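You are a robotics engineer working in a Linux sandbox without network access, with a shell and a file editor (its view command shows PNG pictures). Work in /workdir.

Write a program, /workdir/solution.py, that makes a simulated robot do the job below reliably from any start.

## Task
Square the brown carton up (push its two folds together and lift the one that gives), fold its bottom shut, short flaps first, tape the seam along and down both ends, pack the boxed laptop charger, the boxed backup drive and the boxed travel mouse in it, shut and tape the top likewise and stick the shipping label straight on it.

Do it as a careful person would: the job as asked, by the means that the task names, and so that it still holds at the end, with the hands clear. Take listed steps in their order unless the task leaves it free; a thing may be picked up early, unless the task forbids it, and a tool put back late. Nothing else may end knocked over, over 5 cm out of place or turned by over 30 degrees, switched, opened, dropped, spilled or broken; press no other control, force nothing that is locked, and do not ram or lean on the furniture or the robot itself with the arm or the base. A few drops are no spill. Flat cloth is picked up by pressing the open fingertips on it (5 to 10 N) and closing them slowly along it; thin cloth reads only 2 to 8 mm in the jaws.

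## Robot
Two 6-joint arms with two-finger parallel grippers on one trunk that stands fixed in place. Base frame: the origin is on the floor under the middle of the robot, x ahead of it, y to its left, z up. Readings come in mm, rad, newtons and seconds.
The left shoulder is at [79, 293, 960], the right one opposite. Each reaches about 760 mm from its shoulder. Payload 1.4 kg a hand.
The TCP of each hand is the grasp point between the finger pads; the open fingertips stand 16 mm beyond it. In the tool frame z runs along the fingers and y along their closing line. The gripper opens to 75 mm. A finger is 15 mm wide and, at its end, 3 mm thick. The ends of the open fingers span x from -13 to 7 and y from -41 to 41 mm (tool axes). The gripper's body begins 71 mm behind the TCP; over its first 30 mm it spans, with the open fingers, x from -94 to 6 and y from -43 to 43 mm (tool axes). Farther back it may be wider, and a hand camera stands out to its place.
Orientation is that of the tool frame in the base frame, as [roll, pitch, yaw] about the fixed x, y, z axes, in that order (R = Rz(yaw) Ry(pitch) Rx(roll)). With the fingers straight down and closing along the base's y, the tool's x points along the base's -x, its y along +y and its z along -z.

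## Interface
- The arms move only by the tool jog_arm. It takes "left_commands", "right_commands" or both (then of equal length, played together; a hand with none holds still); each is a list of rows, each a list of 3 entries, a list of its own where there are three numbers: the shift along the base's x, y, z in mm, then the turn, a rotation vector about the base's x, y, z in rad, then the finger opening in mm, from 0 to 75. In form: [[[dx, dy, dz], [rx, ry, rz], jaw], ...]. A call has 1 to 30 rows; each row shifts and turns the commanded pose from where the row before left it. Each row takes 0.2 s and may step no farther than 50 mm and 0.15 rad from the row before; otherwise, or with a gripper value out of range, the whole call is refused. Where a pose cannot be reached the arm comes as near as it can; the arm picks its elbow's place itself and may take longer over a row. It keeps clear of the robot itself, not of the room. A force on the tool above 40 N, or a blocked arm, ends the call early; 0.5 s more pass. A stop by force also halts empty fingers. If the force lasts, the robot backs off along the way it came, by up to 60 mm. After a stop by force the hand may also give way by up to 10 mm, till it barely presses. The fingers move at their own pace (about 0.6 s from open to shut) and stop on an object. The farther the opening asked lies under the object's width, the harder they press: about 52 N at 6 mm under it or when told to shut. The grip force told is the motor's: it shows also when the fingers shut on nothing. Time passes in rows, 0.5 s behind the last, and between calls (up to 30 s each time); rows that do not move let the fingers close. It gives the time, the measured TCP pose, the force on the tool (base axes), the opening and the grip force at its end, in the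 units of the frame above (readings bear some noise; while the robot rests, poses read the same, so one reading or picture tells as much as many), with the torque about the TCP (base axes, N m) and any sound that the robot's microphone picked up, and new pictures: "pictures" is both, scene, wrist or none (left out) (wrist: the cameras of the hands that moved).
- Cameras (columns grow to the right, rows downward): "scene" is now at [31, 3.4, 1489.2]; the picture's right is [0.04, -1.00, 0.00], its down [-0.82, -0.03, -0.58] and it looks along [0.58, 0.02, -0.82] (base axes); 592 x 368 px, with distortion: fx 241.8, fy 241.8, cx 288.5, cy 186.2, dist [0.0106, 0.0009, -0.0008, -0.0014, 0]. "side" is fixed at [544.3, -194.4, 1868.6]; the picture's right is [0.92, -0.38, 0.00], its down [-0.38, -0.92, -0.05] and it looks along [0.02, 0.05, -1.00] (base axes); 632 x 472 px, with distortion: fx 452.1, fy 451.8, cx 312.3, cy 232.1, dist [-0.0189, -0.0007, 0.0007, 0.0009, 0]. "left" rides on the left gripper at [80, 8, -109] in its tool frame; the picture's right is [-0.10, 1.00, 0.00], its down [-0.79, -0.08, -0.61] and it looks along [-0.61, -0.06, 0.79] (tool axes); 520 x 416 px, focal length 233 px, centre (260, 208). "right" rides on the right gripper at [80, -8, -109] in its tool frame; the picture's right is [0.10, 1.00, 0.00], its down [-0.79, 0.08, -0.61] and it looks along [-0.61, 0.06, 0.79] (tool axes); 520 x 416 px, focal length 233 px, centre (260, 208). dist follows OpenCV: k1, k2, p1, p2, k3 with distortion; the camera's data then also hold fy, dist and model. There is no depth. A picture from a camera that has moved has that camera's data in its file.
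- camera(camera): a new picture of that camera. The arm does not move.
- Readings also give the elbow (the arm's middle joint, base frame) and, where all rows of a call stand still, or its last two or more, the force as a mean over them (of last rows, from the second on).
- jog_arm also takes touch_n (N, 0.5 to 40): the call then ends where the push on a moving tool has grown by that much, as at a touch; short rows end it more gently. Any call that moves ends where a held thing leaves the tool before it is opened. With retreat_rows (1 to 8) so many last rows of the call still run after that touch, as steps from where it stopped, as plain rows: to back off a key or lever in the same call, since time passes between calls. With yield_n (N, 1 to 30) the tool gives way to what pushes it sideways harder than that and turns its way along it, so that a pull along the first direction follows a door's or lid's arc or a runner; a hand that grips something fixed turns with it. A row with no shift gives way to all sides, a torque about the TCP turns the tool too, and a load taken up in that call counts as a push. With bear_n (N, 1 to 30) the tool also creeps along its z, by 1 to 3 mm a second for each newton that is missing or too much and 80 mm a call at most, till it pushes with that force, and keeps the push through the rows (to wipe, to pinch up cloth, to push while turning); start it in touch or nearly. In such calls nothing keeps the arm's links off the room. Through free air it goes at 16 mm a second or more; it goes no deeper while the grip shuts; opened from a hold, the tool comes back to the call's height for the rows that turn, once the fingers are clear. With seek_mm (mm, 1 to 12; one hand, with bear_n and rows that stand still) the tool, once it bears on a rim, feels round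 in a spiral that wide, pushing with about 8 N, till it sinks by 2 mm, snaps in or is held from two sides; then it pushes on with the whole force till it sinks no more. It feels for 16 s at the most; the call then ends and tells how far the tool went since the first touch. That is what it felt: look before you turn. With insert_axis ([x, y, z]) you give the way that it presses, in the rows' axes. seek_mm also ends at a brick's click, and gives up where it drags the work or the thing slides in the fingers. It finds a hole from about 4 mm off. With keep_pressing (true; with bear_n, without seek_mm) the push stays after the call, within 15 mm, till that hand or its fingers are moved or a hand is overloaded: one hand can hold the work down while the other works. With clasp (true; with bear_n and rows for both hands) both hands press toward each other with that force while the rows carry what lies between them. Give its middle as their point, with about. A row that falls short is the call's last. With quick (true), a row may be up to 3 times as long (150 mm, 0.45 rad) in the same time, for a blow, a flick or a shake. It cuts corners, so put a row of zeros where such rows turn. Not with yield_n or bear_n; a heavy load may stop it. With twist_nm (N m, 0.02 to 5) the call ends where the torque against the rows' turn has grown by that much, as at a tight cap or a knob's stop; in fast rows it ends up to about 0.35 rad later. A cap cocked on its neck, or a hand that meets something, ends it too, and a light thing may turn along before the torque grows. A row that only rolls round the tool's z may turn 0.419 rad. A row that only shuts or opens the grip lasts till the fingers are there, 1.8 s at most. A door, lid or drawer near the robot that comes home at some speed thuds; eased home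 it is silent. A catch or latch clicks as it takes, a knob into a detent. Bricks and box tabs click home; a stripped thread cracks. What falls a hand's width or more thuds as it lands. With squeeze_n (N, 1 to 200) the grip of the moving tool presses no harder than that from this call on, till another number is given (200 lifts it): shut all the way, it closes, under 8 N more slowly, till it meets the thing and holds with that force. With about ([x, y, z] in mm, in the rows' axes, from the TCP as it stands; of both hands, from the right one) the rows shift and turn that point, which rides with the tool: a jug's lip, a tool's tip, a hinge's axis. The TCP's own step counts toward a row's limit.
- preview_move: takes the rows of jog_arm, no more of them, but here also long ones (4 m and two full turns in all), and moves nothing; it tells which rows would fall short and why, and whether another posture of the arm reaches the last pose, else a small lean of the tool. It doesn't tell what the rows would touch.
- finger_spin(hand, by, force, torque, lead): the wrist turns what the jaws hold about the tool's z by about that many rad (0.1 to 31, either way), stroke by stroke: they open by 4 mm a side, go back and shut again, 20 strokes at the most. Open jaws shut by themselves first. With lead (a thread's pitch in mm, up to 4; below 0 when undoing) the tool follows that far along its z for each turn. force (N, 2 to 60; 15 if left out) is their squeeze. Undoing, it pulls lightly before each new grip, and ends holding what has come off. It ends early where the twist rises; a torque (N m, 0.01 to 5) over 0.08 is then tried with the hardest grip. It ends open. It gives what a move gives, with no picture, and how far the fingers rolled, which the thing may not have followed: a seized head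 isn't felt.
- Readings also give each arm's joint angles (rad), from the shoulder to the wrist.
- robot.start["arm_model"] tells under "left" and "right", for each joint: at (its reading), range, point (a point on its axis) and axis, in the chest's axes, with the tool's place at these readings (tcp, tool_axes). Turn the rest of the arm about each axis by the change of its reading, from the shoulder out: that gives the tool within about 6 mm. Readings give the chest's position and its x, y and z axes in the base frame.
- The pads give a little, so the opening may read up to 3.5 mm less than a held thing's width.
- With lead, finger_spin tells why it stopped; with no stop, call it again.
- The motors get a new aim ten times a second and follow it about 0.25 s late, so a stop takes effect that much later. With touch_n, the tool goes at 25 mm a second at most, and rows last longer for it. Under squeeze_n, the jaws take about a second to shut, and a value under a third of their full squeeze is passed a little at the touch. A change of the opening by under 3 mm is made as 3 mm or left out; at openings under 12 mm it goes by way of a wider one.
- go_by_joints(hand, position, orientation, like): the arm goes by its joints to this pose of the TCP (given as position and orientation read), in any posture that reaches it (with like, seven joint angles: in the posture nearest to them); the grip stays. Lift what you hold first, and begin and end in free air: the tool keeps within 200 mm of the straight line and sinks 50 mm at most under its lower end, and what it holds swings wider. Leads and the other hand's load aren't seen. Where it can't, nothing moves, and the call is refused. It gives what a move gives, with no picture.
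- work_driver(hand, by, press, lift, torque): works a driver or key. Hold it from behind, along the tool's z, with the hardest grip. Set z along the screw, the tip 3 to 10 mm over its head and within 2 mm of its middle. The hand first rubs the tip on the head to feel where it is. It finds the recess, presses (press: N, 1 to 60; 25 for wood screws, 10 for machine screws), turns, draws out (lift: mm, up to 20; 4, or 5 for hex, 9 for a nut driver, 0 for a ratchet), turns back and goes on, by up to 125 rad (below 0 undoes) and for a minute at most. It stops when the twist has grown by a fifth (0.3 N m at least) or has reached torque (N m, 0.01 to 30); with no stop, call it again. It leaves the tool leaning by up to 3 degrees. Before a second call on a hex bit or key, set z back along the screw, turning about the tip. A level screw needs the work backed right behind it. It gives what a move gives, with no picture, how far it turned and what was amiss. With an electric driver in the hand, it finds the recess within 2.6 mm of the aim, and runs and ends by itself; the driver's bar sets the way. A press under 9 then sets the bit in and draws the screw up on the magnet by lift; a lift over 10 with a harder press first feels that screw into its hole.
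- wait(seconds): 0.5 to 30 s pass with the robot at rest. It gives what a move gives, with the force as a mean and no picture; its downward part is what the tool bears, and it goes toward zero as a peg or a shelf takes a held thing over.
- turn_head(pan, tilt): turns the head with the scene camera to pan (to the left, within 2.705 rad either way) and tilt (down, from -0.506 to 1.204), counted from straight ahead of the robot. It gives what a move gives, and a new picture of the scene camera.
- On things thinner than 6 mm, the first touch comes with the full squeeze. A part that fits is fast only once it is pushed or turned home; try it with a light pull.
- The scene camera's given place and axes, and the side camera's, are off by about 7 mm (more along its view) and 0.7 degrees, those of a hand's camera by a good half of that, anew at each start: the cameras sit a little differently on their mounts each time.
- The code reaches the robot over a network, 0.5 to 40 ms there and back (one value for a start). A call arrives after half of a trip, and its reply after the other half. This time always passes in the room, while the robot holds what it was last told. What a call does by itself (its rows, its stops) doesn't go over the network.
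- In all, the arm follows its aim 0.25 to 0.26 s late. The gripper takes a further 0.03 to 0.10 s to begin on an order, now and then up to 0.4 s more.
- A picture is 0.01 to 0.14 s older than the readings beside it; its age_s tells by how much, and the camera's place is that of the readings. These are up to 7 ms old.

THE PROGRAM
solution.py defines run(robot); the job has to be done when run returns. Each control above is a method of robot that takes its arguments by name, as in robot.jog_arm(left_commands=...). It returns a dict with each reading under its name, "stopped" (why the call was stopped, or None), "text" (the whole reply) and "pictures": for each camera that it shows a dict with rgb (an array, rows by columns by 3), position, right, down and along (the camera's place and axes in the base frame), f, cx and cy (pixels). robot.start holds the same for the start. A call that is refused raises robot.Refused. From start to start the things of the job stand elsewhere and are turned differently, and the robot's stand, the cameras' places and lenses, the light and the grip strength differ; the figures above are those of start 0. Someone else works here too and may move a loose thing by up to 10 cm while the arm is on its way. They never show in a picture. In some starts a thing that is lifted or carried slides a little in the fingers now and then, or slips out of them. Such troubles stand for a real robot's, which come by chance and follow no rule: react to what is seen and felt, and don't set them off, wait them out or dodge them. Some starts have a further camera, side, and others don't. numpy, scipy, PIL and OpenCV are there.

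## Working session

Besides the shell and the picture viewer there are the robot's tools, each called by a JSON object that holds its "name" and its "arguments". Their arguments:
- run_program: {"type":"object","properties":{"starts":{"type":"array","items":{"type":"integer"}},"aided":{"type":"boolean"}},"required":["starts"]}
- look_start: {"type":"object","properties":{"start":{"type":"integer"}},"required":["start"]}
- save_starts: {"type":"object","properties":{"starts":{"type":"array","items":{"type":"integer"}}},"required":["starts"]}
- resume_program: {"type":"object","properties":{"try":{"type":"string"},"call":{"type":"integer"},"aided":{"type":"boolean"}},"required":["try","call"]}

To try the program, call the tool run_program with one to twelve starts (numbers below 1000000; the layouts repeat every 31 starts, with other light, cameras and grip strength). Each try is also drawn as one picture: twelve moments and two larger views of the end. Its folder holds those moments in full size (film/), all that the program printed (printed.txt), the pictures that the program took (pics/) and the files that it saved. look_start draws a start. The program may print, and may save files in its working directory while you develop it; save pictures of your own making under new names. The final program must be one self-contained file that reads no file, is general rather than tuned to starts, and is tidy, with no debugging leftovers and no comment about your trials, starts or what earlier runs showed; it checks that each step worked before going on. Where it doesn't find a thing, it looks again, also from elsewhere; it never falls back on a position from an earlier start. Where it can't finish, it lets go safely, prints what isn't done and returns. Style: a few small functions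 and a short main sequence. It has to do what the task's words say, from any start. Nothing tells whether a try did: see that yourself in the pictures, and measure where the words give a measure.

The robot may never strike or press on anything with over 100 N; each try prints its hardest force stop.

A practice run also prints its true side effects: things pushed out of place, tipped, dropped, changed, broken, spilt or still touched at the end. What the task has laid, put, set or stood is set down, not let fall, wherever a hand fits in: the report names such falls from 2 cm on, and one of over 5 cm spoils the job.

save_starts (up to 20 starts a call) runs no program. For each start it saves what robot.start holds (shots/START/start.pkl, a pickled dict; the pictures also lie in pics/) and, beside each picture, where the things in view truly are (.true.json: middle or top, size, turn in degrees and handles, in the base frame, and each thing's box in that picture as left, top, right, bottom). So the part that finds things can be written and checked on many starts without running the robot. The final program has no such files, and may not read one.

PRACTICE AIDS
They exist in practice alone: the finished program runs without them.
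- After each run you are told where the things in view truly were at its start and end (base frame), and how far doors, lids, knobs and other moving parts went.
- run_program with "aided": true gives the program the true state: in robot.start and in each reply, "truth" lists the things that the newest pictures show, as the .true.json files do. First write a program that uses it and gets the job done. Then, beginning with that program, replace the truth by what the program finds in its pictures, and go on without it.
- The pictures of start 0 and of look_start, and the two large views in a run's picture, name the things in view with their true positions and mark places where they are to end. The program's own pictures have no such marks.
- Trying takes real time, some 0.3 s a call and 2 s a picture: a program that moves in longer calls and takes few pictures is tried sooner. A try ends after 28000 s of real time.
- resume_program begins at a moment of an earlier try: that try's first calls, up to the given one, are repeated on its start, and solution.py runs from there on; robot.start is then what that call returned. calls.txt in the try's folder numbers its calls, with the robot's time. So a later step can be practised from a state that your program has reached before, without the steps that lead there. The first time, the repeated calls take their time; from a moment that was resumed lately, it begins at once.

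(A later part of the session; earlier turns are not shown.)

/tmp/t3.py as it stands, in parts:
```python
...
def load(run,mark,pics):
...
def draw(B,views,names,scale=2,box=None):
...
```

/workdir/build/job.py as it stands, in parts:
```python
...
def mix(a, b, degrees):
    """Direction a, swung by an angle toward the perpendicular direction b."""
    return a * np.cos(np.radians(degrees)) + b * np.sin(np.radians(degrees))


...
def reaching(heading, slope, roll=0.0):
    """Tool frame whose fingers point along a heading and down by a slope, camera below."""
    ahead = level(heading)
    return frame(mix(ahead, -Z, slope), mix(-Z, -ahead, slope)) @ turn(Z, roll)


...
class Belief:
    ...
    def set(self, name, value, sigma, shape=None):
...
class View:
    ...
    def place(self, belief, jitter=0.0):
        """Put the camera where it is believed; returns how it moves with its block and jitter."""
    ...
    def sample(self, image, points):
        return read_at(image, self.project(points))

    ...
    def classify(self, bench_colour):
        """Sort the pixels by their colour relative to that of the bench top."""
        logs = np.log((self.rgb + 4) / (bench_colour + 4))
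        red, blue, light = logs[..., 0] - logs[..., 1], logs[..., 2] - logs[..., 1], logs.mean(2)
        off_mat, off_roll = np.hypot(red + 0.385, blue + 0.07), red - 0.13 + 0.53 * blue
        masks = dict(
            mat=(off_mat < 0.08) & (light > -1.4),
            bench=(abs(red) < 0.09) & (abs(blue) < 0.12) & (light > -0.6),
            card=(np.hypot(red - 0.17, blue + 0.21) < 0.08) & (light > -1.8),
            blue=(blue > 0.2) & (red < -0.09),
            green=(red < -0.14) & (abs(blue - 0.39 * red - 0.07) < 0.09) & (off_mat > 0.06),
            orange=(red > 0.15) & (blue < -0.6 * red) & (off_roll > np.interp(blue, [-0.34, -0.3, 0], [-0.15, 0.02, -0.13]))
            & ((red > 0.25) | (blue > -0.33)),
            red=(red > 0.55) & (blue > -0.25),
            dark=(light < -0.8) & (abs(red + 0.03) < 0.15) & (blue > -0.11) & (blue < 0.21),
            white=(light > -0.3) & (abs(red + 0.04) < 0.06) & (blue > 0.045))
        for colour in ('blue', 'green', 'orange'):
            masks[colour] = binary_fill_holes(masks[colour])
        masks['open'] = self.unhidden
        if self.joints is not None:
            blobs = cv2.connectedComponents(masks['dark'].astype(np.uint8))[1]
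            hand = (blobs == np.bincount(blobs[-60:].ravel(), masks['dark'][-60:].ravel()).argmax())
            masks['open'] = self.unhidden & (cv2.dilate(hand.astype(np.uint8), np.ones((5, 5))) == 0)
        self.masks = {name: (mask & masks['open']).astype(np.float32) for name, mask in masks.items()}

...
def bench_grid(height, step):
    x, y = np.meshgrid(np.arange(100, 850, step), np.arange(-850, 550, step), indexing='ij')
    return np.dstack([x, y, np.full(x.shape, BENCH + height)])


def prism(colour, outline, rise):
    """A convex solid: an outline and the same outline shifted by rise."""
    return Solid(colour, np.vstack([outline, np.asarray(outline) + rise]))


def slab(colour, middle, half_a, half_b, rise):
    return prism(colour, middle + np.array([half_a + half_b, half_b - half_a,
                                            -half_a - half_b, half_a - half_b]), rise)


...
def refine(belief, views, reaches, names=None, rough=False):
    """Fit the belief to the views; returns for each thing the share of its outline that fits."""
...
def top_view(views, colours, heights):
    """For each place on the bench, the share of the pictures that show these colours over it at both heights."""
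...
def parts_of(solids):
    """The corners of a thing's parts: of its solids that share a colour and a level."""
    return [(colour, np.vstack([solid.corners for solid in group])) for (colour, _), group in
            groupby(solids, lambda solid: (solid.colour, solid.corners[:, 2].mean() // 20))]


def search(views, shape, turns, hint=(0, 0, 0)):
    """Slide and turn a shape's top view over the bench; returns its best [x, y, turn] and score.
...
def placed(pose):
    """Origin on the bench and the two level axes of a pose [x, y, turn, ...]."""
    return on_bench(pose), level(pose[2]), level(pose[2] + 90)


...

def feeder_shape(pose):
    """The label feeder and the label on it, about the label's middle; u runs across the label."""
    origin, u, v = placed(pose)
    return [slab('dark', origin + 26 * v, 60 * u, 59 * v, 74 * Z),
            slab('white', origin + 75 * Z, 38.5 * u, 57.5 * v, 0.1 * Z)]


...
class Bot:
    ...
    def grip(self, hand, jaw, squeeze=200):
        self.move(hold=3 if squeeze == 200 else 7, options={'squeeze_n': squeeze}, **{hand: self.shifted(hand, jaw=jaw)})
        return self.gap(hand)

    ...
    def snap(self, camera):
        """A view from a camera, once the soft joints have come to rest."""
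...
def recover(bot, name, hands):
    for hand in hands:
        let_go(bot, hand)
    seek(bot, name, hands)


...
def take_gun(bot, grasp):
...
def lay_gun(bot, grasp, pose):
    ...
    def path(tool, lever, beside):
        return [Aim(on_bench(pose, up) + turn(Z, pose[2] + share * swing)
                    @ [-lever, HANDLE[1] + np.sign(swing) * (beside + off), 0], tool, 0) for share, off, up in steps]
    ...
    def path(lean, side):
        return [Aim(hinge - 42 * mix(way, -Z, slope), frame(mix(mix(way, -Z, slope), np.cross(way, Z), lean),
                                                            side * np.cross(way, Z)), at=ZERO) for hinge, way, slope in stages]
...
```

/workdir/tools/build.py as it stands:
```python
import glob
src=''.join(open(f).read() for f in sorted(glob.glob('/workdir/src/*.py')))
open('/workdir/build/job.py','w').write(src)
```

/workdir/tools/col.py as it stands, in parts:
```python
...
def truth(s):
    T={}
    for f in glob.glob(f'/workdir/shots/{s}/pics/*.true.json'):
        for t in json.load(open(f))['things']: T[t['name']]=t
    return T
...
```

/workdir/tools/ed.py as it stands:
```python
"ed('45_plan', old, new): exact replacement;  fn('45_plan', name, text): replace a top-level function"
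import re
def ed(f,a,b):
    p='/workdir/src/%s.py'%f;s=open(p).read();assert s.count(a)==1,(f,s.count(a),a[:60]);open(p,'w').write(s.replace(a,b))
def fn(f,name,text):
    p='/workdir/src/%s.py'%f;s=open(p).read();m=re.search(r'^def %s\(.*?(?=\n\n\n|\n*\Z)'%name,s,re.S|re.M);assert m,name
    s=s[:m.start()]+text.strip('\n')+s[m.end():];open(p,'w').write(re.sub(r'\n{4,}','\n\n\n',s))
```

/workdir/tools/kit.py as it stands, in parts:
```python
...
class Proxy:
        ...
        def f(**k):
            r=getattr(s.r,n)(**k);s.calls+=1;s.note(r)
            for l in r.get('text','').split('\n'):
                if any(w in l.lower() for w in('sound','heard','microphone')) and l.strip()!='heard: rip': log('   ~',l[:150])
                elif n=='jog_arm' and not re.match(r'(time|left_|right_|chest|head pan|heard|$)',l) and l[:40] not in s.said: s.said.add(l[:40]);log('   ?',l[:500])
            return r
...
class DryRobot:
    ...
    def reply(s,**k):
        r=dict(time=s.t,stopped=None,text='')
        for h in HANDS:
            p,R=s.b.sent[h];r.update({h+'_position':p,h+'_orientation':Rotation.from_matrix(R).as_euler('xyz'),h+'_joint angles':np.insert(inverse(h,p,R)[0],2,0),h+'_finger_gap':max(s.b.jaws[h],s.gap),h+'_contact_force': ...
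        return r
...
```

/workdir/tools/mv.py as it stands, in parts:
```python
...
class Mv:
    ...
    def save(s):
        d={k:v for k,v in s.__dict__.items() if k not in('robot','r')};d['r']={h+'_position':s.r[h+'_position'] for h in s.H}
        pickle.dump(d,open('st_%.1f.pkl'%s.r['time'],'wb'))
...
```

{"name": "run_program", "arguments": {"starts": [46,52], "aided": true}}

```text
start 46: the program ran to its end; ended at 143 s after 70 calls; force stops 0; side effects: none; picture: runs/143_start46/film.png
truly, at the start (base frame, mm): brown carton middle [453.0, -184.0, 742.0], turned -91.0 degrees; boxed laptop charger middle [398.0, 52.0, 757.0], turned 169.0 degrees; brown carton inside top [414.0, -183.0, 818.0], turned -91.0 degrees; boxed backup drive middle [531.0, 102.0, 752.0], turned -108.0 degrees; boxed travel mouse middle [486.0, 245.0, 758.0], turned 10.0 degrees; shipping label middle [672.0, 63.0, 815.0], turned -91.0 degrees; brown carton front bottom flap middle [369.0, -182.0, 742.0], turned to 0.0 degrees (shut 90.0, open 0.0); brown carton left bottom flap middle [374.0, -152.0, 748.0], turned to 0.0 degrees (shut 90.0, open 0.0); brown carton back bottom flap middle [367.0, -332.0, 751.0], turned to 0.0 degrees (shut 90.0, open 0.0); brown carton left wall middle [454.0, -154.0, 748.0], turned to 2.0 degrees (shut 90.0, open 0.0); brown carton back wall middle [451.0, -334.0, 751.0], turned to 178.0 degrees (shut 90.0, open 0.0); brown carton left top flap middle [534.0, -155.0, 748.0], turned to 0.0 degrees (shut 90.0, open 0.0); brown carton front top flap middle [537.0, -185.0, 742.0], turned to 0.0 degrees (shut 90.0, open 0.0); brown carton back top flap middle [535.0, -335.0, 751.0], turned to 0.0 degrees (shut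 90.0, open 0.0); label feeder middle [698.0, 63.0, 777.0], turned -91.0 degrees; red tape gun middle [506.0, -578.0, 769.0], turned 0.0 degrees
truly, at the end (base frame, mm): brown carton middle [453.0, -184.0, 742.0], turned -91.0 degrees; boxed laptop charger middle [398.0, 52.0, 757.0], turned 169.0 degrees; brown carton inside top [414.0, -183.0, 818.0], turned -91.0 degrees; boxed backup drive middle [531.0, 102.0, 752.0], turned -108.0 degrees; boxed travel mouse middle [486.0, 245.0, 758.0], turned 10.0 degrees; shipping label middle [672.0, 63.0, 815.0], turned -91.0 degrees; red tape gun middle [510.0, -581.0, 769.0], turned 2.0 degrees; brown carton right wall middle [450.0, -364.0, 744.0], turned to 2.0 degrees (shut 90.0, open 0.0); brown carton right bottom flap middle [370.0, -362.0, 744.0], turned to -0.0 degrees (shut 90.0, open 0.0); brown carton right top flap middle [530.0, -365.0, 744.0], turned to -0.0 degrees (shut 90.0, open 0.0); brown carton back wall middle [451.0, -334.0, 751.0], turned to 178.0 degrees (shut 90.0, open 0.0); brown carton back bottom flap middle [367.0, -332.0, 751.0], turned to 0.0 degrees (shut 90.0, open 0.0); brown carton back top flap middle [535.0, -335.0, 751.0], turned to 0.0 degrees (shut 90.0, open 0.0); brown carton front bottom flap middle [369.0, -182.0, 742.0], turned to 0.0 degrees (shut 90.0, open 0.0); brown carton front top flap middle [537.0, -185.0, 742.0], turned to 0.0 degrees (shut 90.0, open 0.0)
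truly, parts that move: brown carton front bottom flap turns from 90 (shut) to 0 (open) degrees: 0 at the start, 0 to 0 on the way, 0 at the end; brown carton left bottom flap turns from 90 (shut) to 0 (open) degrees: 0 at the start, 0 to 0 on the way, 0 at the end; brown carton back bottom flap turns from 90 (shut) to 0 (open) degrees: 0 at the start, 0 to 0 on the way, 0 at the end; brown carton left wall turns from 90 (shut) to 0 (open) degrees: 2 at the start, 2 to 2 on the way, 2 at the end; brown carton back wall turns from 90 (shut) to 0 (open) degrees: 178 at the start, 178 to 178 on the way, 178 at the end; brown carton left top flap turns from 90 (shut) to 0 (open) degrees: 0 at the start, 0 to 0 on the way, 0 at the end; brown carton front top flap turns from 90 (shut) to 0 (open) degrees: 0 at the start, 0 to 0 on the way, 0 at the end; brown carton back top flap turns from 90 (shut) to 0 (open) degrees: 0 at the start, 0 to 0 on the way, 0 at the end

start 52: the program ran to its end; ended at 211 s after 122 calls; force stops 0; side effects: none; picture: runs/143_start52/film.png
truly, at the start (base frame, mm): boxed laptop charger middle [398.0, 80.0, 757.0], turned 154.0 degrees; brown carton inside top [460.0, -165.0, 818.0], turned -90.0 degrees; boxed backup drive middle [543.0, 112.0, 752.0], turned -67.0 degrees; boxed travel mouse middle [430.0, 260.0, 758.0], turned 65.0 degrees; shipping label middle [664.0, 70.0, 815.0], turned -90.0 degrees; brown carton left bottom flap middle [420.0, -135.0, 748.0], turned to 0.0 degrees (shut 90.0, open 0.0); brown carton front bottom flap middle [416.0, -165.0, 742.0], turned to 0.0 degrees (shut 90.0, open 0.0); brown carton left wall middle [500.0, -135.0, 748.0], turned to 2.0 degrees (shut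 90.0, open 0.0); brown carton back bottom flap middle [416.0, -315.0, 751.0], turned to 0.0 degrees (shut 90.0, open 0.0); brown carton back wall middle [500.0, -315.0, 751.0], turned to 178.0 degrees (shut 90.0, open 0.0); brown carton left top flap middle [580.0, -135.0, 748.0], turned to 0.0 degrees (shut 90.0, open 0.0); brown carton front top flap middle [584.0, -165.0, 742.0], turned to 0.0 degrees (shut 90.0, open 0.0); brown carton back top flap middle [584.0, -315.0, 751.0], turned to 0.0 degrees (shut 90.0, open 0.0); label feeder middle [690.0, 70.0, 777.0], turned -90.0 degrees
truly, at the end (base frame, mm): brown carton middle [500.0, -165.0, 742.0], turned -90.0 degrees; boxed laptop charger middle [398.0, 80.0, 757.0], turned 154.0 degrees; brown carton inside top [460.0, -165.0, 818.0], turned -90.0 degrees; boxed backup drive middle [543.0, 112.0, 752.0], turned -67.0 degrees; boxed travel mouse middle [430.0, 260.0, 758.0], turned 65.0 degrees; shipping label middle [664.0, 70.0, 815.0], turned -90.0 degrees; red tape gun middle [448.0, -604.0, 767.0], turned 39.0 degrees; brown carton right bottom flap middle [420.0, -345.0, 744.0], turned to -0.0 degrees (shut 90.0, open 0.0); brown carton right wall middle [500.0, -345.0, 744.0], turned to 2.0 degrees (shut 90.0, open 0.0); brown carton back bottom flap middle [416.0, -315.0, 751.0], turned to 0.0 degrees (shut 90.0, open 0.0); brown carton back wall middle [500.0, -315.0, 751.0], turned to 178.0 degrees (shut 90.0, open 0.0); brown carton back top flap middle [584.0, -315.0, 751.0], turned to 0.0 degrees (shut 90.0, open 0.0)
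truly, parts that move: brown carton left bottom flap turns from 90 (shut) to 0 (open) degrees: 0 at the start, 0 to 0 on the way, 0 at the end; brown carton front bottom flap turns from 90 (shut) to 0 (open) degrees: 0 at the start, 0 to 0 on the way, 0 at the end; brown carton left wall turns from 90 (shut) to 0 (open) degrees: 2 at the start, 2 to 2 on the way, 2 at the end; brown carton back bottom flap turns from 90 (shut) to 0 (open) degrees: 0 at the start, 0 to 0 on the way, 0 at the end; brown carton back wall turns from 90 (shut) to 0 (open) degrees: 178 at the start, 178 to 178 on the way, 178 at the end; brown carton left top flap turns from 90 (shut) to 0 (open) degrees: 0 at the start, 0 to 0 on the way, 0 at the end; brown carton front top flap turns from 90 (shut) to 0 (open) degrees: 0 at the start, 0 to 0 on the way, 0 at the end; brown carton back top flap turns from 90 (shut) to 0 (open) degrees: 0 at the start, 0 to 0 on the way, 0 at the end
```

```bash
cd /workdir; for s in 46 52; do sed -n '/MARK 0/,$p' runs/143_start$s/log.txt | sed "s/'name': 'red tape gun', //; s/'size': [^]]*], //" | cut -c1-200; done
```

```text
MARK 0 find the things call 61 t 130.0
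   # ease right 10 (1, 80, 0)
go:922 134 r [ 410 -601  857] e [ 2 -3  3] [-1  0 -1] F [-3  2  0] g60 
   # confirm gun 0.68 [ 542.3 -568.9    1.2] [ 540. -575.    0.]
   # fit confirm gun 0.63 [ 542.9 -569.7    0.8] 
take_gun:1143 138 r [ 407 -597  813] e [-2  1  4] [0 0 0] F [0 0 1] g60 
take_gun:1144 140 r [ 408 -597  772] e [0 1 3] [0 0 0] F [-1  0  0] g60 
take_gun:1145 142 r [ 408 -597  771] e [0 0 2] [0 0 0] F [-2  1  1] g22 
   ? stopped in row 4 (right hand): the held thing left the tool; the commanded pose is now the measured one
  TROUBLE stopped in row 4 (right hand): the held thing left the tool; the commanded pose is now the measured  [] [array([ 424, -601,  800])]
FAILED Trouble('stopped in row 4 (right hand): the held thing left the tool; the commanded pose is now the measured one') [('take_gun', 1150), ('move', 685), ('play', 27), ('play', 761)]
   >  [ 453 -184  742] yaw -91.0 tilt 0   
MARK 0 find the things call 61 t 131.3
   # ease right 10 (0, 80, 0)
go:922 136 r [ 425 -573  855] e [0 0 1] [-1  0  0] F [-3  0  0] g60 
   # confirm gun 0.69 [ 560.  -545.8    0.2] [ 555. -545.    0.]
   # fit confirm gun 0.65 [ 559.7 -545.5   -0.1] 
take_gun:1143 139 r [ 422 -570  812] e [-3  1  3] [0 1 0] F [0 0 1] g60 
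take_gun:1144 141 r [ 424 -572  772] e [-1  0  3] [-1  0  0] F [0 0 0] g60 
take_gun:1145 143 r [ 423 -573  771] e [-2 -1  2] [0 0 0] F [0 0 2] g22 
take_gun:1150 144 r [ 425 -572  810] e [ 0  0 -4] [0 0 0] F [ 0  0 -5] g22 
taken {'centre': [531.0, -550.0, 808.0], 'yaw': 0.0, 'tilt': 0, 'foot_top_z': [778.0, 838.0], 'handles': [[437.0, -567.0, 808.0]]} True 21.8 55.6
79.99999999999999 (-120, 10, -170) (57, 10, -10) [-0.8  0.5 -0.2]
go:922 150 r [ 304 -670 1195] e [ 2 -2 -5] [ 0 -1  0] F [-1  0 -4] g22 
hung {'centre': [313.0, -657.0, 1104.0], 'yaw': -22.0, 'tilt': 88, 'foot_top_z': [941.0, 1268.0], 'handles': [[311.0, -659.0, 1200.0]]} True 21.8 54.6
run:17 154 r [ 303 -668 1200] e [0 0 0] [ 0 -1  0] F [-2  0 -5] g22 
loose {'centre': [311.0, -656.0, 1108.0], 'yaw': -23.0, 'tilt': 88, 'foot_top_z': [945.0, 1271.0], 'handles': [[309.0, -658.0, 1203.0]]} True 22.1 11.7
run:18 159 r [ 408 -557 1010] e [ 1  4 -2] [1 0 0] F [ 2 -2 -3] g22 
half {'centre': [428.0, -520.0, 934.0], 'yaw': 35.0, 'tilt': 69, 'foot_top_z': [772.0, 1096.0], 'handles': [[413.0, -550.0, 1023.0]]} True 22.1 12.0
run:19 164 r [ 500 -368 1115] e [-2  1 -5] [0 2 0] F [ 1 -2 -4] g22 
over {'centre': [505.0, -356.0, 1027.0], 'yaw': 24.0, 'tilt': 78, 'foot_top_z': [863.0, 1190.0], 'handles': [[498.0, -375.0, 1120.0]]} True 22.1 12.2
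run:20 167 r [ 499 -366 1122] e [-3  3  2] [0 1 0] F [ 0  1 -5] g22 
tight {'centre': [504.0, -355.0, 1032.0], 'yaw': 23.0, 'tilt': 78, 'foot_top_z': [868.0, 1196.0], 'handles': [[497.0, -374.0, 1125.0]]} True 21.8 54.4
Aim(point=array([ 490.8, -380.3, 1122.2]), tool=array([[ 0. , -0.8,  0.5],
       [-0.2,  0.5,  0.8],
       [-1. , -0.2, -0.2]]), jaw=None, force=array([0., 0., 0.]), at=array([0., 0., 0.]))
go:922 177 r [ 361 -649  854] e [3 3 5] [ 1 -2  1] F [-2  3 -4] g22 
above {'centre': [455.0, -600.0, 853.0], 'yaw': 39.0, 'tilt': 179, 'foot_top_z': [822.0, 883.0], 'handles': [[371.0, -646.0, 853.0]]} True 21.8 54.4
lay_gun:1155 180 r [ 360 -650  821] e [3 2 7] [ 1 -2  1] F [ 0  1 -4] g22 
lay_gun:1156 182 r [ 360 -650  776] e [3 2 6] [ 1 -2  1] F [ 0  0 -3] g22 
lay_gun:1158 183 r [ 358 -651  772] e [1 1 3] [ 0 -1  1] F [-1  2  1] g22 
lay_gun:1159 184 r [ 357 -650  770] e [0 2 1] [ 0 -1  0] F [0 0 0] g60 
lay_gun:1161 186 r [ 357 -650  850] e [ 0  2 -4] [ 0 -1  0] F [-1 -1 -1] g60 
laid {'centre': [448.0, -604.0, 767.0], 'yaw': 39.0, 'tilt': 176, 'foot_top_z': [726.0, 809.0], 'handles': [[365.0, -650.0, 760.0]]} True 59.7 0.1
MARK flipped call 106 t 188.6
go:922 195 r [ 439 -297 1333] e [ 0  3 -5] [1 1 0] F [0 0 0] g60 
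rest {'centre': [448.0, -604.0, 767.0], 'yaw': 39.0, 'tilt': 176, 'foot_top_z': [726.0, 809.0], 'handles': [[365.0, -650.0, 760.0]]} False 59.7 0.0
   # ease right 25 (-10, 55, 0)
go:922 201 r [ 342 -567  962] e [ 1 -1  3] [-1  0 -1] F [1 0 0] g75 
look {'centre': [448.0, -604.0, 767.0], 'yaw': 39.0, 'tilt': 176, 'foot_top_z': [726.0, 809.0], 'handles': [[365.0, -650.0, 760.0]]} True 74.9 0.2
   # ease right 25 (0, 55, 0)
go:922 204 r [ 341 -500  960] e [ 2 -1  2] [ 0  0 -1] F [1 0 0] g75 
look {'centre': [448.0, -604.0, 767.0], 'yaw': 39.0, 'tilt': 176, 'foot_top_z': [726.0, 809.0], 'handles': [[365.0, -650.0, 760.0]]} True 74.9 0.0
go:922 210 r [ 356 -651  855] e [-1  1  1] [-1  1  0] F [-1  3  1] g60 
pre {'centre': [448.0, -604.0, 767.0], 'yaw': 39.0, 'tilt': 176, 'foot_top_z': [726.0, 809.0], 'handles': [[365.0, -650.0, 760.0]]} True 59.7 0.0
```

```bash
cd /workdir; tools/sol <<'EOF'
home=b.belief['gun']
for u in (-135,-106,-135,-120,-135,-106,-135,-150,-150,-135):
    job.HANDLE=np.array([u,-26.5,0])
    grasp=reaching(0,80)
    try:
        take_gun(b,grasp);b.snap('right');t=b.robot.truth['red tape gun']
        log('RES',u,t['centre'],t['tilt'],b.gap('right'),b.reply['right_gripper_force'])
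        lay_gun(b,grasp,home)
    except Trouble as e:
        log('RES',u,e)
        b.loads['right']=Load();b.grip('right',60);b.belief.set('gun',home,[9,9,9],gun_shape);recover(b,'gun',['right'])
EOF
```

```text
(no output)
```

{"name": "resume_program", "arguments": {"try": "143_start46", "call": 61, "aided": true}}

```text
start 46: the program ran to its end; ended at 335 s after 154 calls; force stops 0; side effects: none; picture: runs/144_start46/film.png
truly, at the start (base frame, mm): brown carton middle [453.0, -184.0, 742.0], turned -91.0 degrees; boxed laptop charger middle [398.0, 52.0, 757.0], turned 169.0 degrees; brown carton inside top [414.0, -183.0, 818.0], turned -91.0 degrees; boxed backup drive middle [531.0, 102.0, 752.0], turned -108.0 degrees; boxed travel mouse middle [486.0, 245.0, 758.0], turned 10.0 degrees; shipping label middle [672.0, 63.0, 815.0], turned -91.0 degrees; brown carton front bottom flap middle [369.0, -182.0, 742.0], turned to 0.0 degrees (shut 90.0, open 0.0); brown carton left bottom flap middle [374.0, -152.0, 748.0], turned to 0.0 degrees (shut 90.0, open 0.0); brown carton back bottom flap middle [367.0, -332.0, 751.0], turned to 0.0 degrees (shut 90.0, open 0.0); brown carton left wall middle [454.0, -154.0, 748.0], turned to 2.0 degrees (shut 90.0, open 0.0); brown carton back wall middle [451.0, -334.0, 751.0], turned to 178.0 degrees (shut 90.0, open 0.0); brown carton left top flap middle [534.0, -155.0, 748.0], turned to 0.0 degrees (shut 90.0, open 0.0); brown carton front top flap middle [537.0, -185.0, 742.0], turned to 0.0 degrees (shut 90.0, open 0.0); brown carton back top flap middle [535.0, -335.0, 751.0], turned to 0.0 degrees (shut 90.0, open 0.0); label feeder middle [698.0, 63.0, 777.0], turned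 -91.0 degrees; red tape gun middle [506.0, -578.0, 769.0], turned 0.0 degrees
truly, at the end (base frame, mm): brown carton middle [453.0, -184.0, 742.0], turned -91.0 degrees; boxed laptop charger middle [398.0, 52.0, 757.0], turned 169.0 degrees; brown carton inside top [414.0, -183.0, 818.0], turned -91.0 degrees; boxed backup drive middle [531.0, 102.0, 752.0], turned -108.0 degrees; boxed travel mouse middle [486.0, 245.0, 758.0], turned 10.0 degrees; shipping label middle [672.0, 63.0, 815.0], turned -91.0 degrees; red tape gun middle [508.0, -576.0, 769.0], turned 1.0 degrees; brown carton right wall middle [450.0, -364.0, 744.0], turned to 2.0 degrees (shut 90.0, open 0.0); brown carton right bottom flap middle [370.0, -362.0, 744.0], turned to -0.0 degrees (shut 90.0, open 0.0); brown carton right top flap middle [530.0, -365.0, 744.0], turned to -0.0 degrees (shut 90.0, open 0.0); brown carton back wall middle [451.0, -334.0, 751.0], turned to 178.0 degrees (shut 90.0, open 0.0); brown carton back bottom flap middle [367.0, -332.0, 751.0], turned to 0.0 degrees (shut 90.0, open 0.0); brown carton back top flap middle [535.0, -335.0, 751.0], turned to 0.0 degrees (shut 90.0, open 0.0); brown carton front bottom flap middle [369.0, -182.0, 742.0], turned to 0.0 degrees (shut 90.0, open 0.0); brown carton front top flap middle [537.0, -185.0, 742.0], turned to 0.0 degrees (shut 90.0, open 0.0)
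truly, parts that move: brown carton front bottom flap turns from 90 (shut) to 0 (open) degrees: 0 at the start, 0 to 0 on the way, 0 at the end; brown carton left bottom flap turns from 90 (shut) to 0 (open) degrees: 0 at the start, 0 to 0 on the way, 0 at the end; brown carton back bottom flap turns from 90 (shut) to 0 (open) degrees: 0 at the start, 0 to 0 on the way, 0 at the end; brown carton left wall turns from 90 (shut) to 0 (open) degrees: 2 at the start, 2 to 2 on the way, 2 at the end; brown carton back wall turns from 90 (shut) to 0 (open) degrees: 178 at the start, 178 to 178 on the way, 178 at the end; brown carton left top flap turns from 90 (shut) to 0 (open) degrees: 0 at the start, 0 to 0 on the way, 0 at the end; brown carton front top flap turns from 90 (shut) to 0 (open) degrees: 0 at the start, 0 to 0 on the way, 0 at the end; brown carton back top flap turns from 90 (shut) to 0 (open) degrees: 0 at the start, 0 to 0 on the way, 0 at the end
```

```bash
cd /workdir; grep "RES\|FAILED" runs/144*/log.txt | cut -c1-150
```

```text
RES -135 stopped in row 4 (right hand): the held thing left the tool; the commanded pose is now the measured one
RES -106 [510.0, -582.0, 808.0] 0 21.9 51.8
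RES -135 [506.0, -579.0, 810.0] 0 21.9 51.8
RES -120 [506.0, -580.0, 808.0] 0 21.9 52.2
RES -135 [505.0, -578.0, 809.0] 0 21.9 52.0
RES -106 [504.0, -576.0, 806.0] 1 21.9 51.9
RES -135 [506.0, -577.0, 810.0] 0 21.9 52.5
RES -150 [505.0, -575.0, 807.0] 1 21.9 52.2
RES -150 [508.0, -576.0, 806.0] 0 21.9 52.2
RES -135 [508.0, -575.0, 807.0] 1 21.9 51.8
```

```bash
cd /workdir; ls runs/143_start52/pics | grep png | tail -12 | tr '\n' ' '; cat > /tmp/t5.py <<'EOF'
import sys; sys.path.insert(0,'/tmp')
from t3 import *
ps=sorted(os.path.basename(f)[:-4] for f in glob.glob('/workdir/runs/143_start52/pics/*.png'))[-8:]
B,views=load('143_start52','143_start52',[ps[0],ps[3],ps[5],ps[7]])
print(B['gun'])
o,u,v=placed(B['gun']);a,c=np.meshgrid(np.arange(-210,140,.7),np.arange(110,-90,-.7))
out=[]
for w in views:
    im=w.sample(w.raw,o+a[...,None]*u+c[...,None]*v+60*Z).copy()
    for k in range(-200,140,50): im[:,int((k+210)/.7)]=(0,255,255) if k else (255,0,255)
    for k in range(-50,110,50): im[int((110-k)/.7)]=(0,255,255) if k else (255,0,255)
    out.append(im)
Image.fromarray(np.vstack([np.hstack(out[:2]),np.hstack(out[2:])])).resize((1500,858)).save('/tmp/o.png')
EOF
python3 /tmp/t5.py
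```

```text
118_scene.png 119_right.png 126_scene.png 127_right.png 131_scene.png 132_right.png 135_scene.png 136_right.png 139_scene.png 140_right.png 143_scene.png 144_right.png [ 480. -590.   38.]
```

View /tmp/o.png

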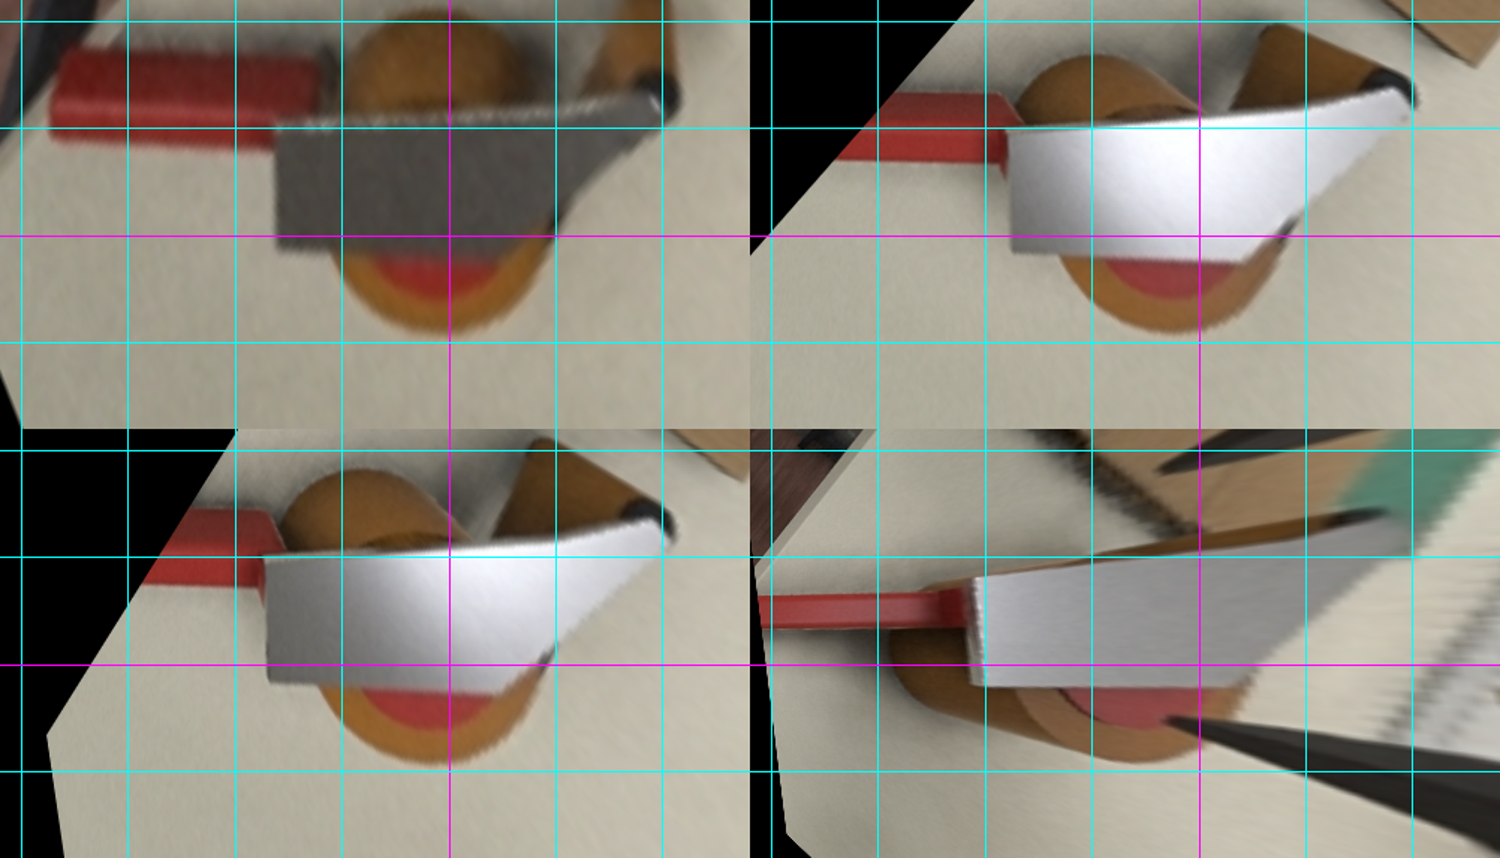

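```bash
cd /workdir; cp -r src backup/src_w20a; python3 - <<'EOF'
import sys; sys.path.insert(0,'tools')
from ed import *
ed('30_things','''def feeder_shape(pose):''','''def overturned_shape(pose):
    """The tape gun on its other side, with its steel plate up."""
    origin, u, v = placed(pose)
    u, up = mix(u, Z, 4), mix(Z, -u, 4)
    ring = np.array([mix(u, v, angle) for angle in range(0, 360, 20)])
    plate = np.array([[-80, -12], [27, -14], [104, 56], [94, 64], [-80, 44]]) @ [u, v]
    return [prism('orange', origin + 4 * up + 54 * ring, 50 * up), prism('steel', origin + 56 * up + plate, 2 * up),
            slab('red', origin - 127 * u + 26.5 * v + 14 * up, 64 * u, 10.5 * v, 30 * up)]


def feeder_shape(pose):''')
ed('20_sight','''            white=(light''','''            steel=(abs(red + 0.02) < 0.09) & (blue > 0.035),
            white=(light''')
EOF
python3 tools/build.py; cat > /tmp/t5.py <<'EOF'
import sys; sys.path.insert(0,'/tmp')
from t3 import *
R=range(-180,180,6)
def test(B,views,sets,show=False):
    for k in sets:
        vs=[views[i] for i in k];a,c=search(vs,gun_shape,R),search(vs,overturned_shape,R)
        C=deepcopy(B);C.set('gun',c[0],[10,10,6],overturned_shape);f=refine(C,vs,(14,9,6,4),['mat','gun'])
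        print(k,a[0],'%.2f'%a[1],c[0],'%.2f'%c[1],C['gun'],'%.2f'%f['gun'])
        for v in views:v.place(B)
    return C
B,views=load('143_start52','143_start52',['131_scene','136_right','140_right','143_scene','144_right'])
test(B,views,[[0],[0,1],[0,2],[3,4]])
B,views=load('137_start52','136_start52',['877_scene','880_right','884_right'])
C=test(B,views,[[0],[0,1],[0,1,2]]);draw(C,views,['gun'])
B,views=load('137_start52','136_start52',['864_scene','865_right','850_scene','851_right'])
test(B,views,[[0],[0,1],[2],[2,3]])
EOF
python3 /tmp/t5.py
```

```text
[0] [ 415.  255. -180.] 0.12 [710.  75.   0.] 0.29 [684.6  72.7  -1.3] 0.17
[0, 1] [ 415.  255. -180.] 0.12 [ 480. -595.   36.] 0.37 [ 477.6 -591.4   38.4] 0.53
[0, 2] [ 415.  255. -180.] 0.12 [ 480. -595.   36.] 0.37 [ 477.8 -591.2   38.3] 0.55
[3, 4] [430. 250.  42.] 0.12 [ 135. -595.  -78.] 0.30 [ 141.2 -592.3  -71.6] 0.11
[0] [ 465. -550.   78.] 0.12 [ 820. -240.  108.] 0.27 [ 814.2 -232.1  109.9] 0.09
[0, 1] [ 435. -685. -162.] 0.10 [ 455. -555.  102.] 0.34 [ 461.1 -557.8  100.9] 0.55
[0, 1, 2] [ 430. -685. -138.] 0.11 [ 455. -555.  102.] 0.40 [ 461.1 -558.4  100.9] 0.59
[0] [ 425. -610.   30.] 0.50 [ 120. -595.  -78.] 0.33 [ 118.8 -584.2  -75.6] 0.15
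[0, 1] [ 425. -610.   30.] 0.61 [ 425. -605.   72.] 0.30 [ 423.7 -606.5   66.7] 0.28
[2] [ 570. -570.  -18.] 0.49 [ 475. -810.  -54.] 0.27 [ 475. -810.  -54.] 0.00
[2, 3] [ 570. -570.  -18.] 0.55 [ 570. -585.    0.] 0.30 [ 572.  -566.9    7.3] 0.16
```

View /tmp/o.png

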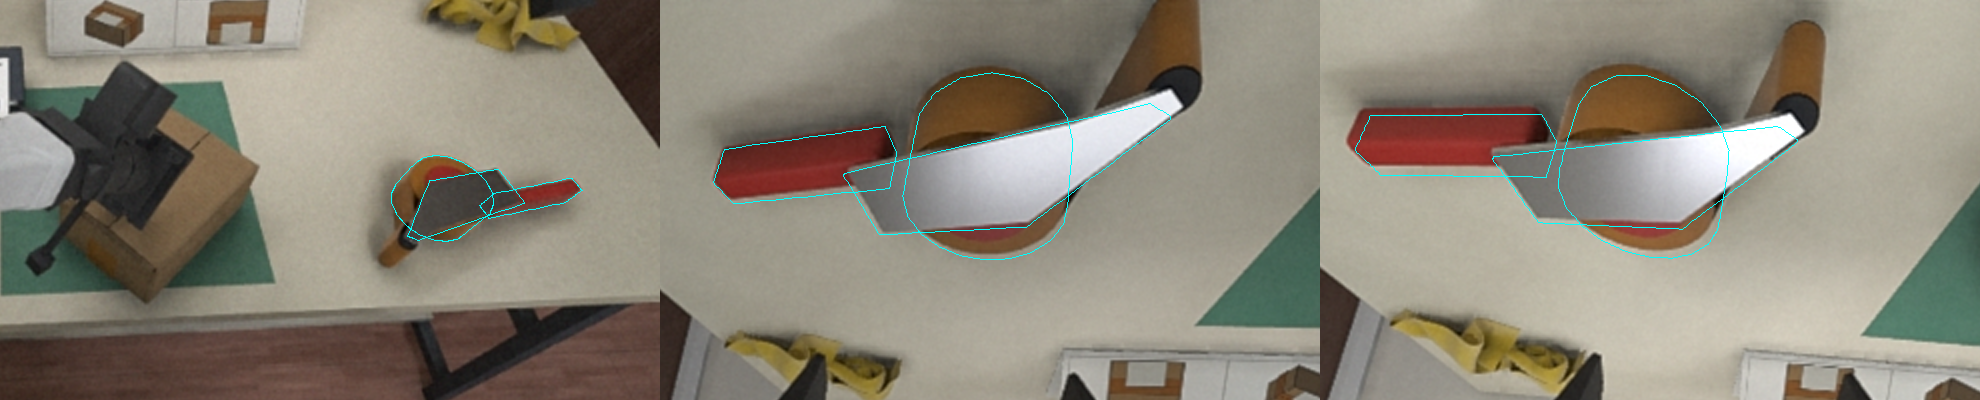

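```bash
cd /workdir; cat > /tmp/t6.py <<'EOF'
import sys; sys.path.insert(0,'/tmp')
from t3 import *
R=range(-180,180,6)
def search2(views, shape, turns, how):
    parts, best, places = parts_of(shape(ZERO)), (None, -np.inf), bench_grid(0, 5)[..., :2]
    maps = [top_view(views, [colour for colour, _ in parts[k:]], np.percentile(corners[:, 2], [25, 75])) for k, (_, corners) in enumerate(parts)]
    half = int(max(np.hypot(*corners[:, :2].T).max() for _, corners in parts) / 5) + 6
    for angle in turns:
        S=[]
        for seen, (_, corners) in zip(maps, parts_of(shape([0, 0, angle]))):
            hull = cv2.convexHull(np.round((corners[:, 1::-1] / 5 + half) * 8).astype(np.int32))
            stamp = cv2.fillConvexPoly(np.zeros((2 * half + 1,) * 2, np.float32), hull, 1.0, shift=3)
            rim = cv2.dilate(stamp, np.ones((7, 7))) - stamp
            S.append(cv2.filter2D(seen, -1, (stamp - rim) / stamp.sum(), borderType=cv2.BORDER_CONSTANT))
        S=np.array(S);score=how(S)
        if score.max() > best[1]:
            best = np.r_[places.reshape(-1, 2)[score.argmax()], angle], round(float(score.max()),2), (100*S.reshape(len(S),-1)[:,score.argmax()]).astype(int)
    return best
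geo=lambda S:np.prod(np.maximum(S,0),0)**(1/len(S))
def test(B,views,sets):
    for k in sets:
        vs=[views[i] for i in k];print(k,*search2(vs,gun_shape,R,geo),*search2(vs,overturned_shape,R,geo))
B,views=load('143_start52','143_start52',['131_scene','136_right','140_right','143_scene','144_right'])
test(B,views,[[0],[1],[0,1],[0,2],[3,4]])
Image.fromarray((255*np.hstack([np.dstack([v.masks['red'],v.masks['orange'],v.masks['steel']])[:368] for v in views[:2]+views[4:]])).astype(np.uint8)).save('/tmp/o.png')
B,views=load('137_start52','136_start52',['877_scene','880_right','884_right'])
test(B,views,[[0],[0,1],[0,1,2]])
B,views=load('137_start52','136_start52',['864_scene','865_right','850_scene','851_right'])
test(B,views,[[0],[0,1],[2],[2,3]])
EOF
python3 /tmp/t6.py
```

```text
[0] [ 470. -585.   18.] 0.02 [ 0  5 16] [ 495. -590.   36.] 0.11 [10  4 33]
[1] [ 470. -595.    6.] 0.03 [ 0  7 12] [ 480. -590.   42.] 0.41 [48 57 24]
[0, 1] [ 475. -585.   18.] 0.03 [ 0  5 17] [ 480. -595.   36.] 0.36 [33 30 47]
[0, 2] [ 475. -595.   12.] 0.02 [0 7 7] [ 480. -595.   36.] 0.36 [34 29 46]
[3, 4] [ 465. -590.   18.] 0.06 [ 2  5 16] [ 475. -600.   36.] 0.19 [13 10 45]
[0] [ 465. -550.   78.] 0.12 [13  7 14] [ 470. -560.   96.] 0.13 [18  7 17]
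[0, 1] [ 460. -560.   78.] 0.08 [7 7 9] [ 455. -555.  102.] 0.34 [39 28 34]
[0, 1, 2] [ 455. -555.   78.] 0.07 [ 5  7 10] [ 455. -555.  102.] 0.4 [46 37 36]
[0] [ 425. -610.   30.] 0.49 [62 47 40] [ 440. -625.   48.] 0.23 [37 14 20]
[0, 1] [ 425. -610.   30.] 0.6 [67 56 57] [ 435. -625.   48.] 0.27 [42 24 18]
[2] [ 570. -570.  -18.] 0.48 [58 50 37] [ 570. -590.    0.] 0.24 [38 15 22]
[2, 3] [ 570. -570.  -18.] 0.55 [59 58 47] [ 575. -590.    0.] 0.28 [43 18 26]
```

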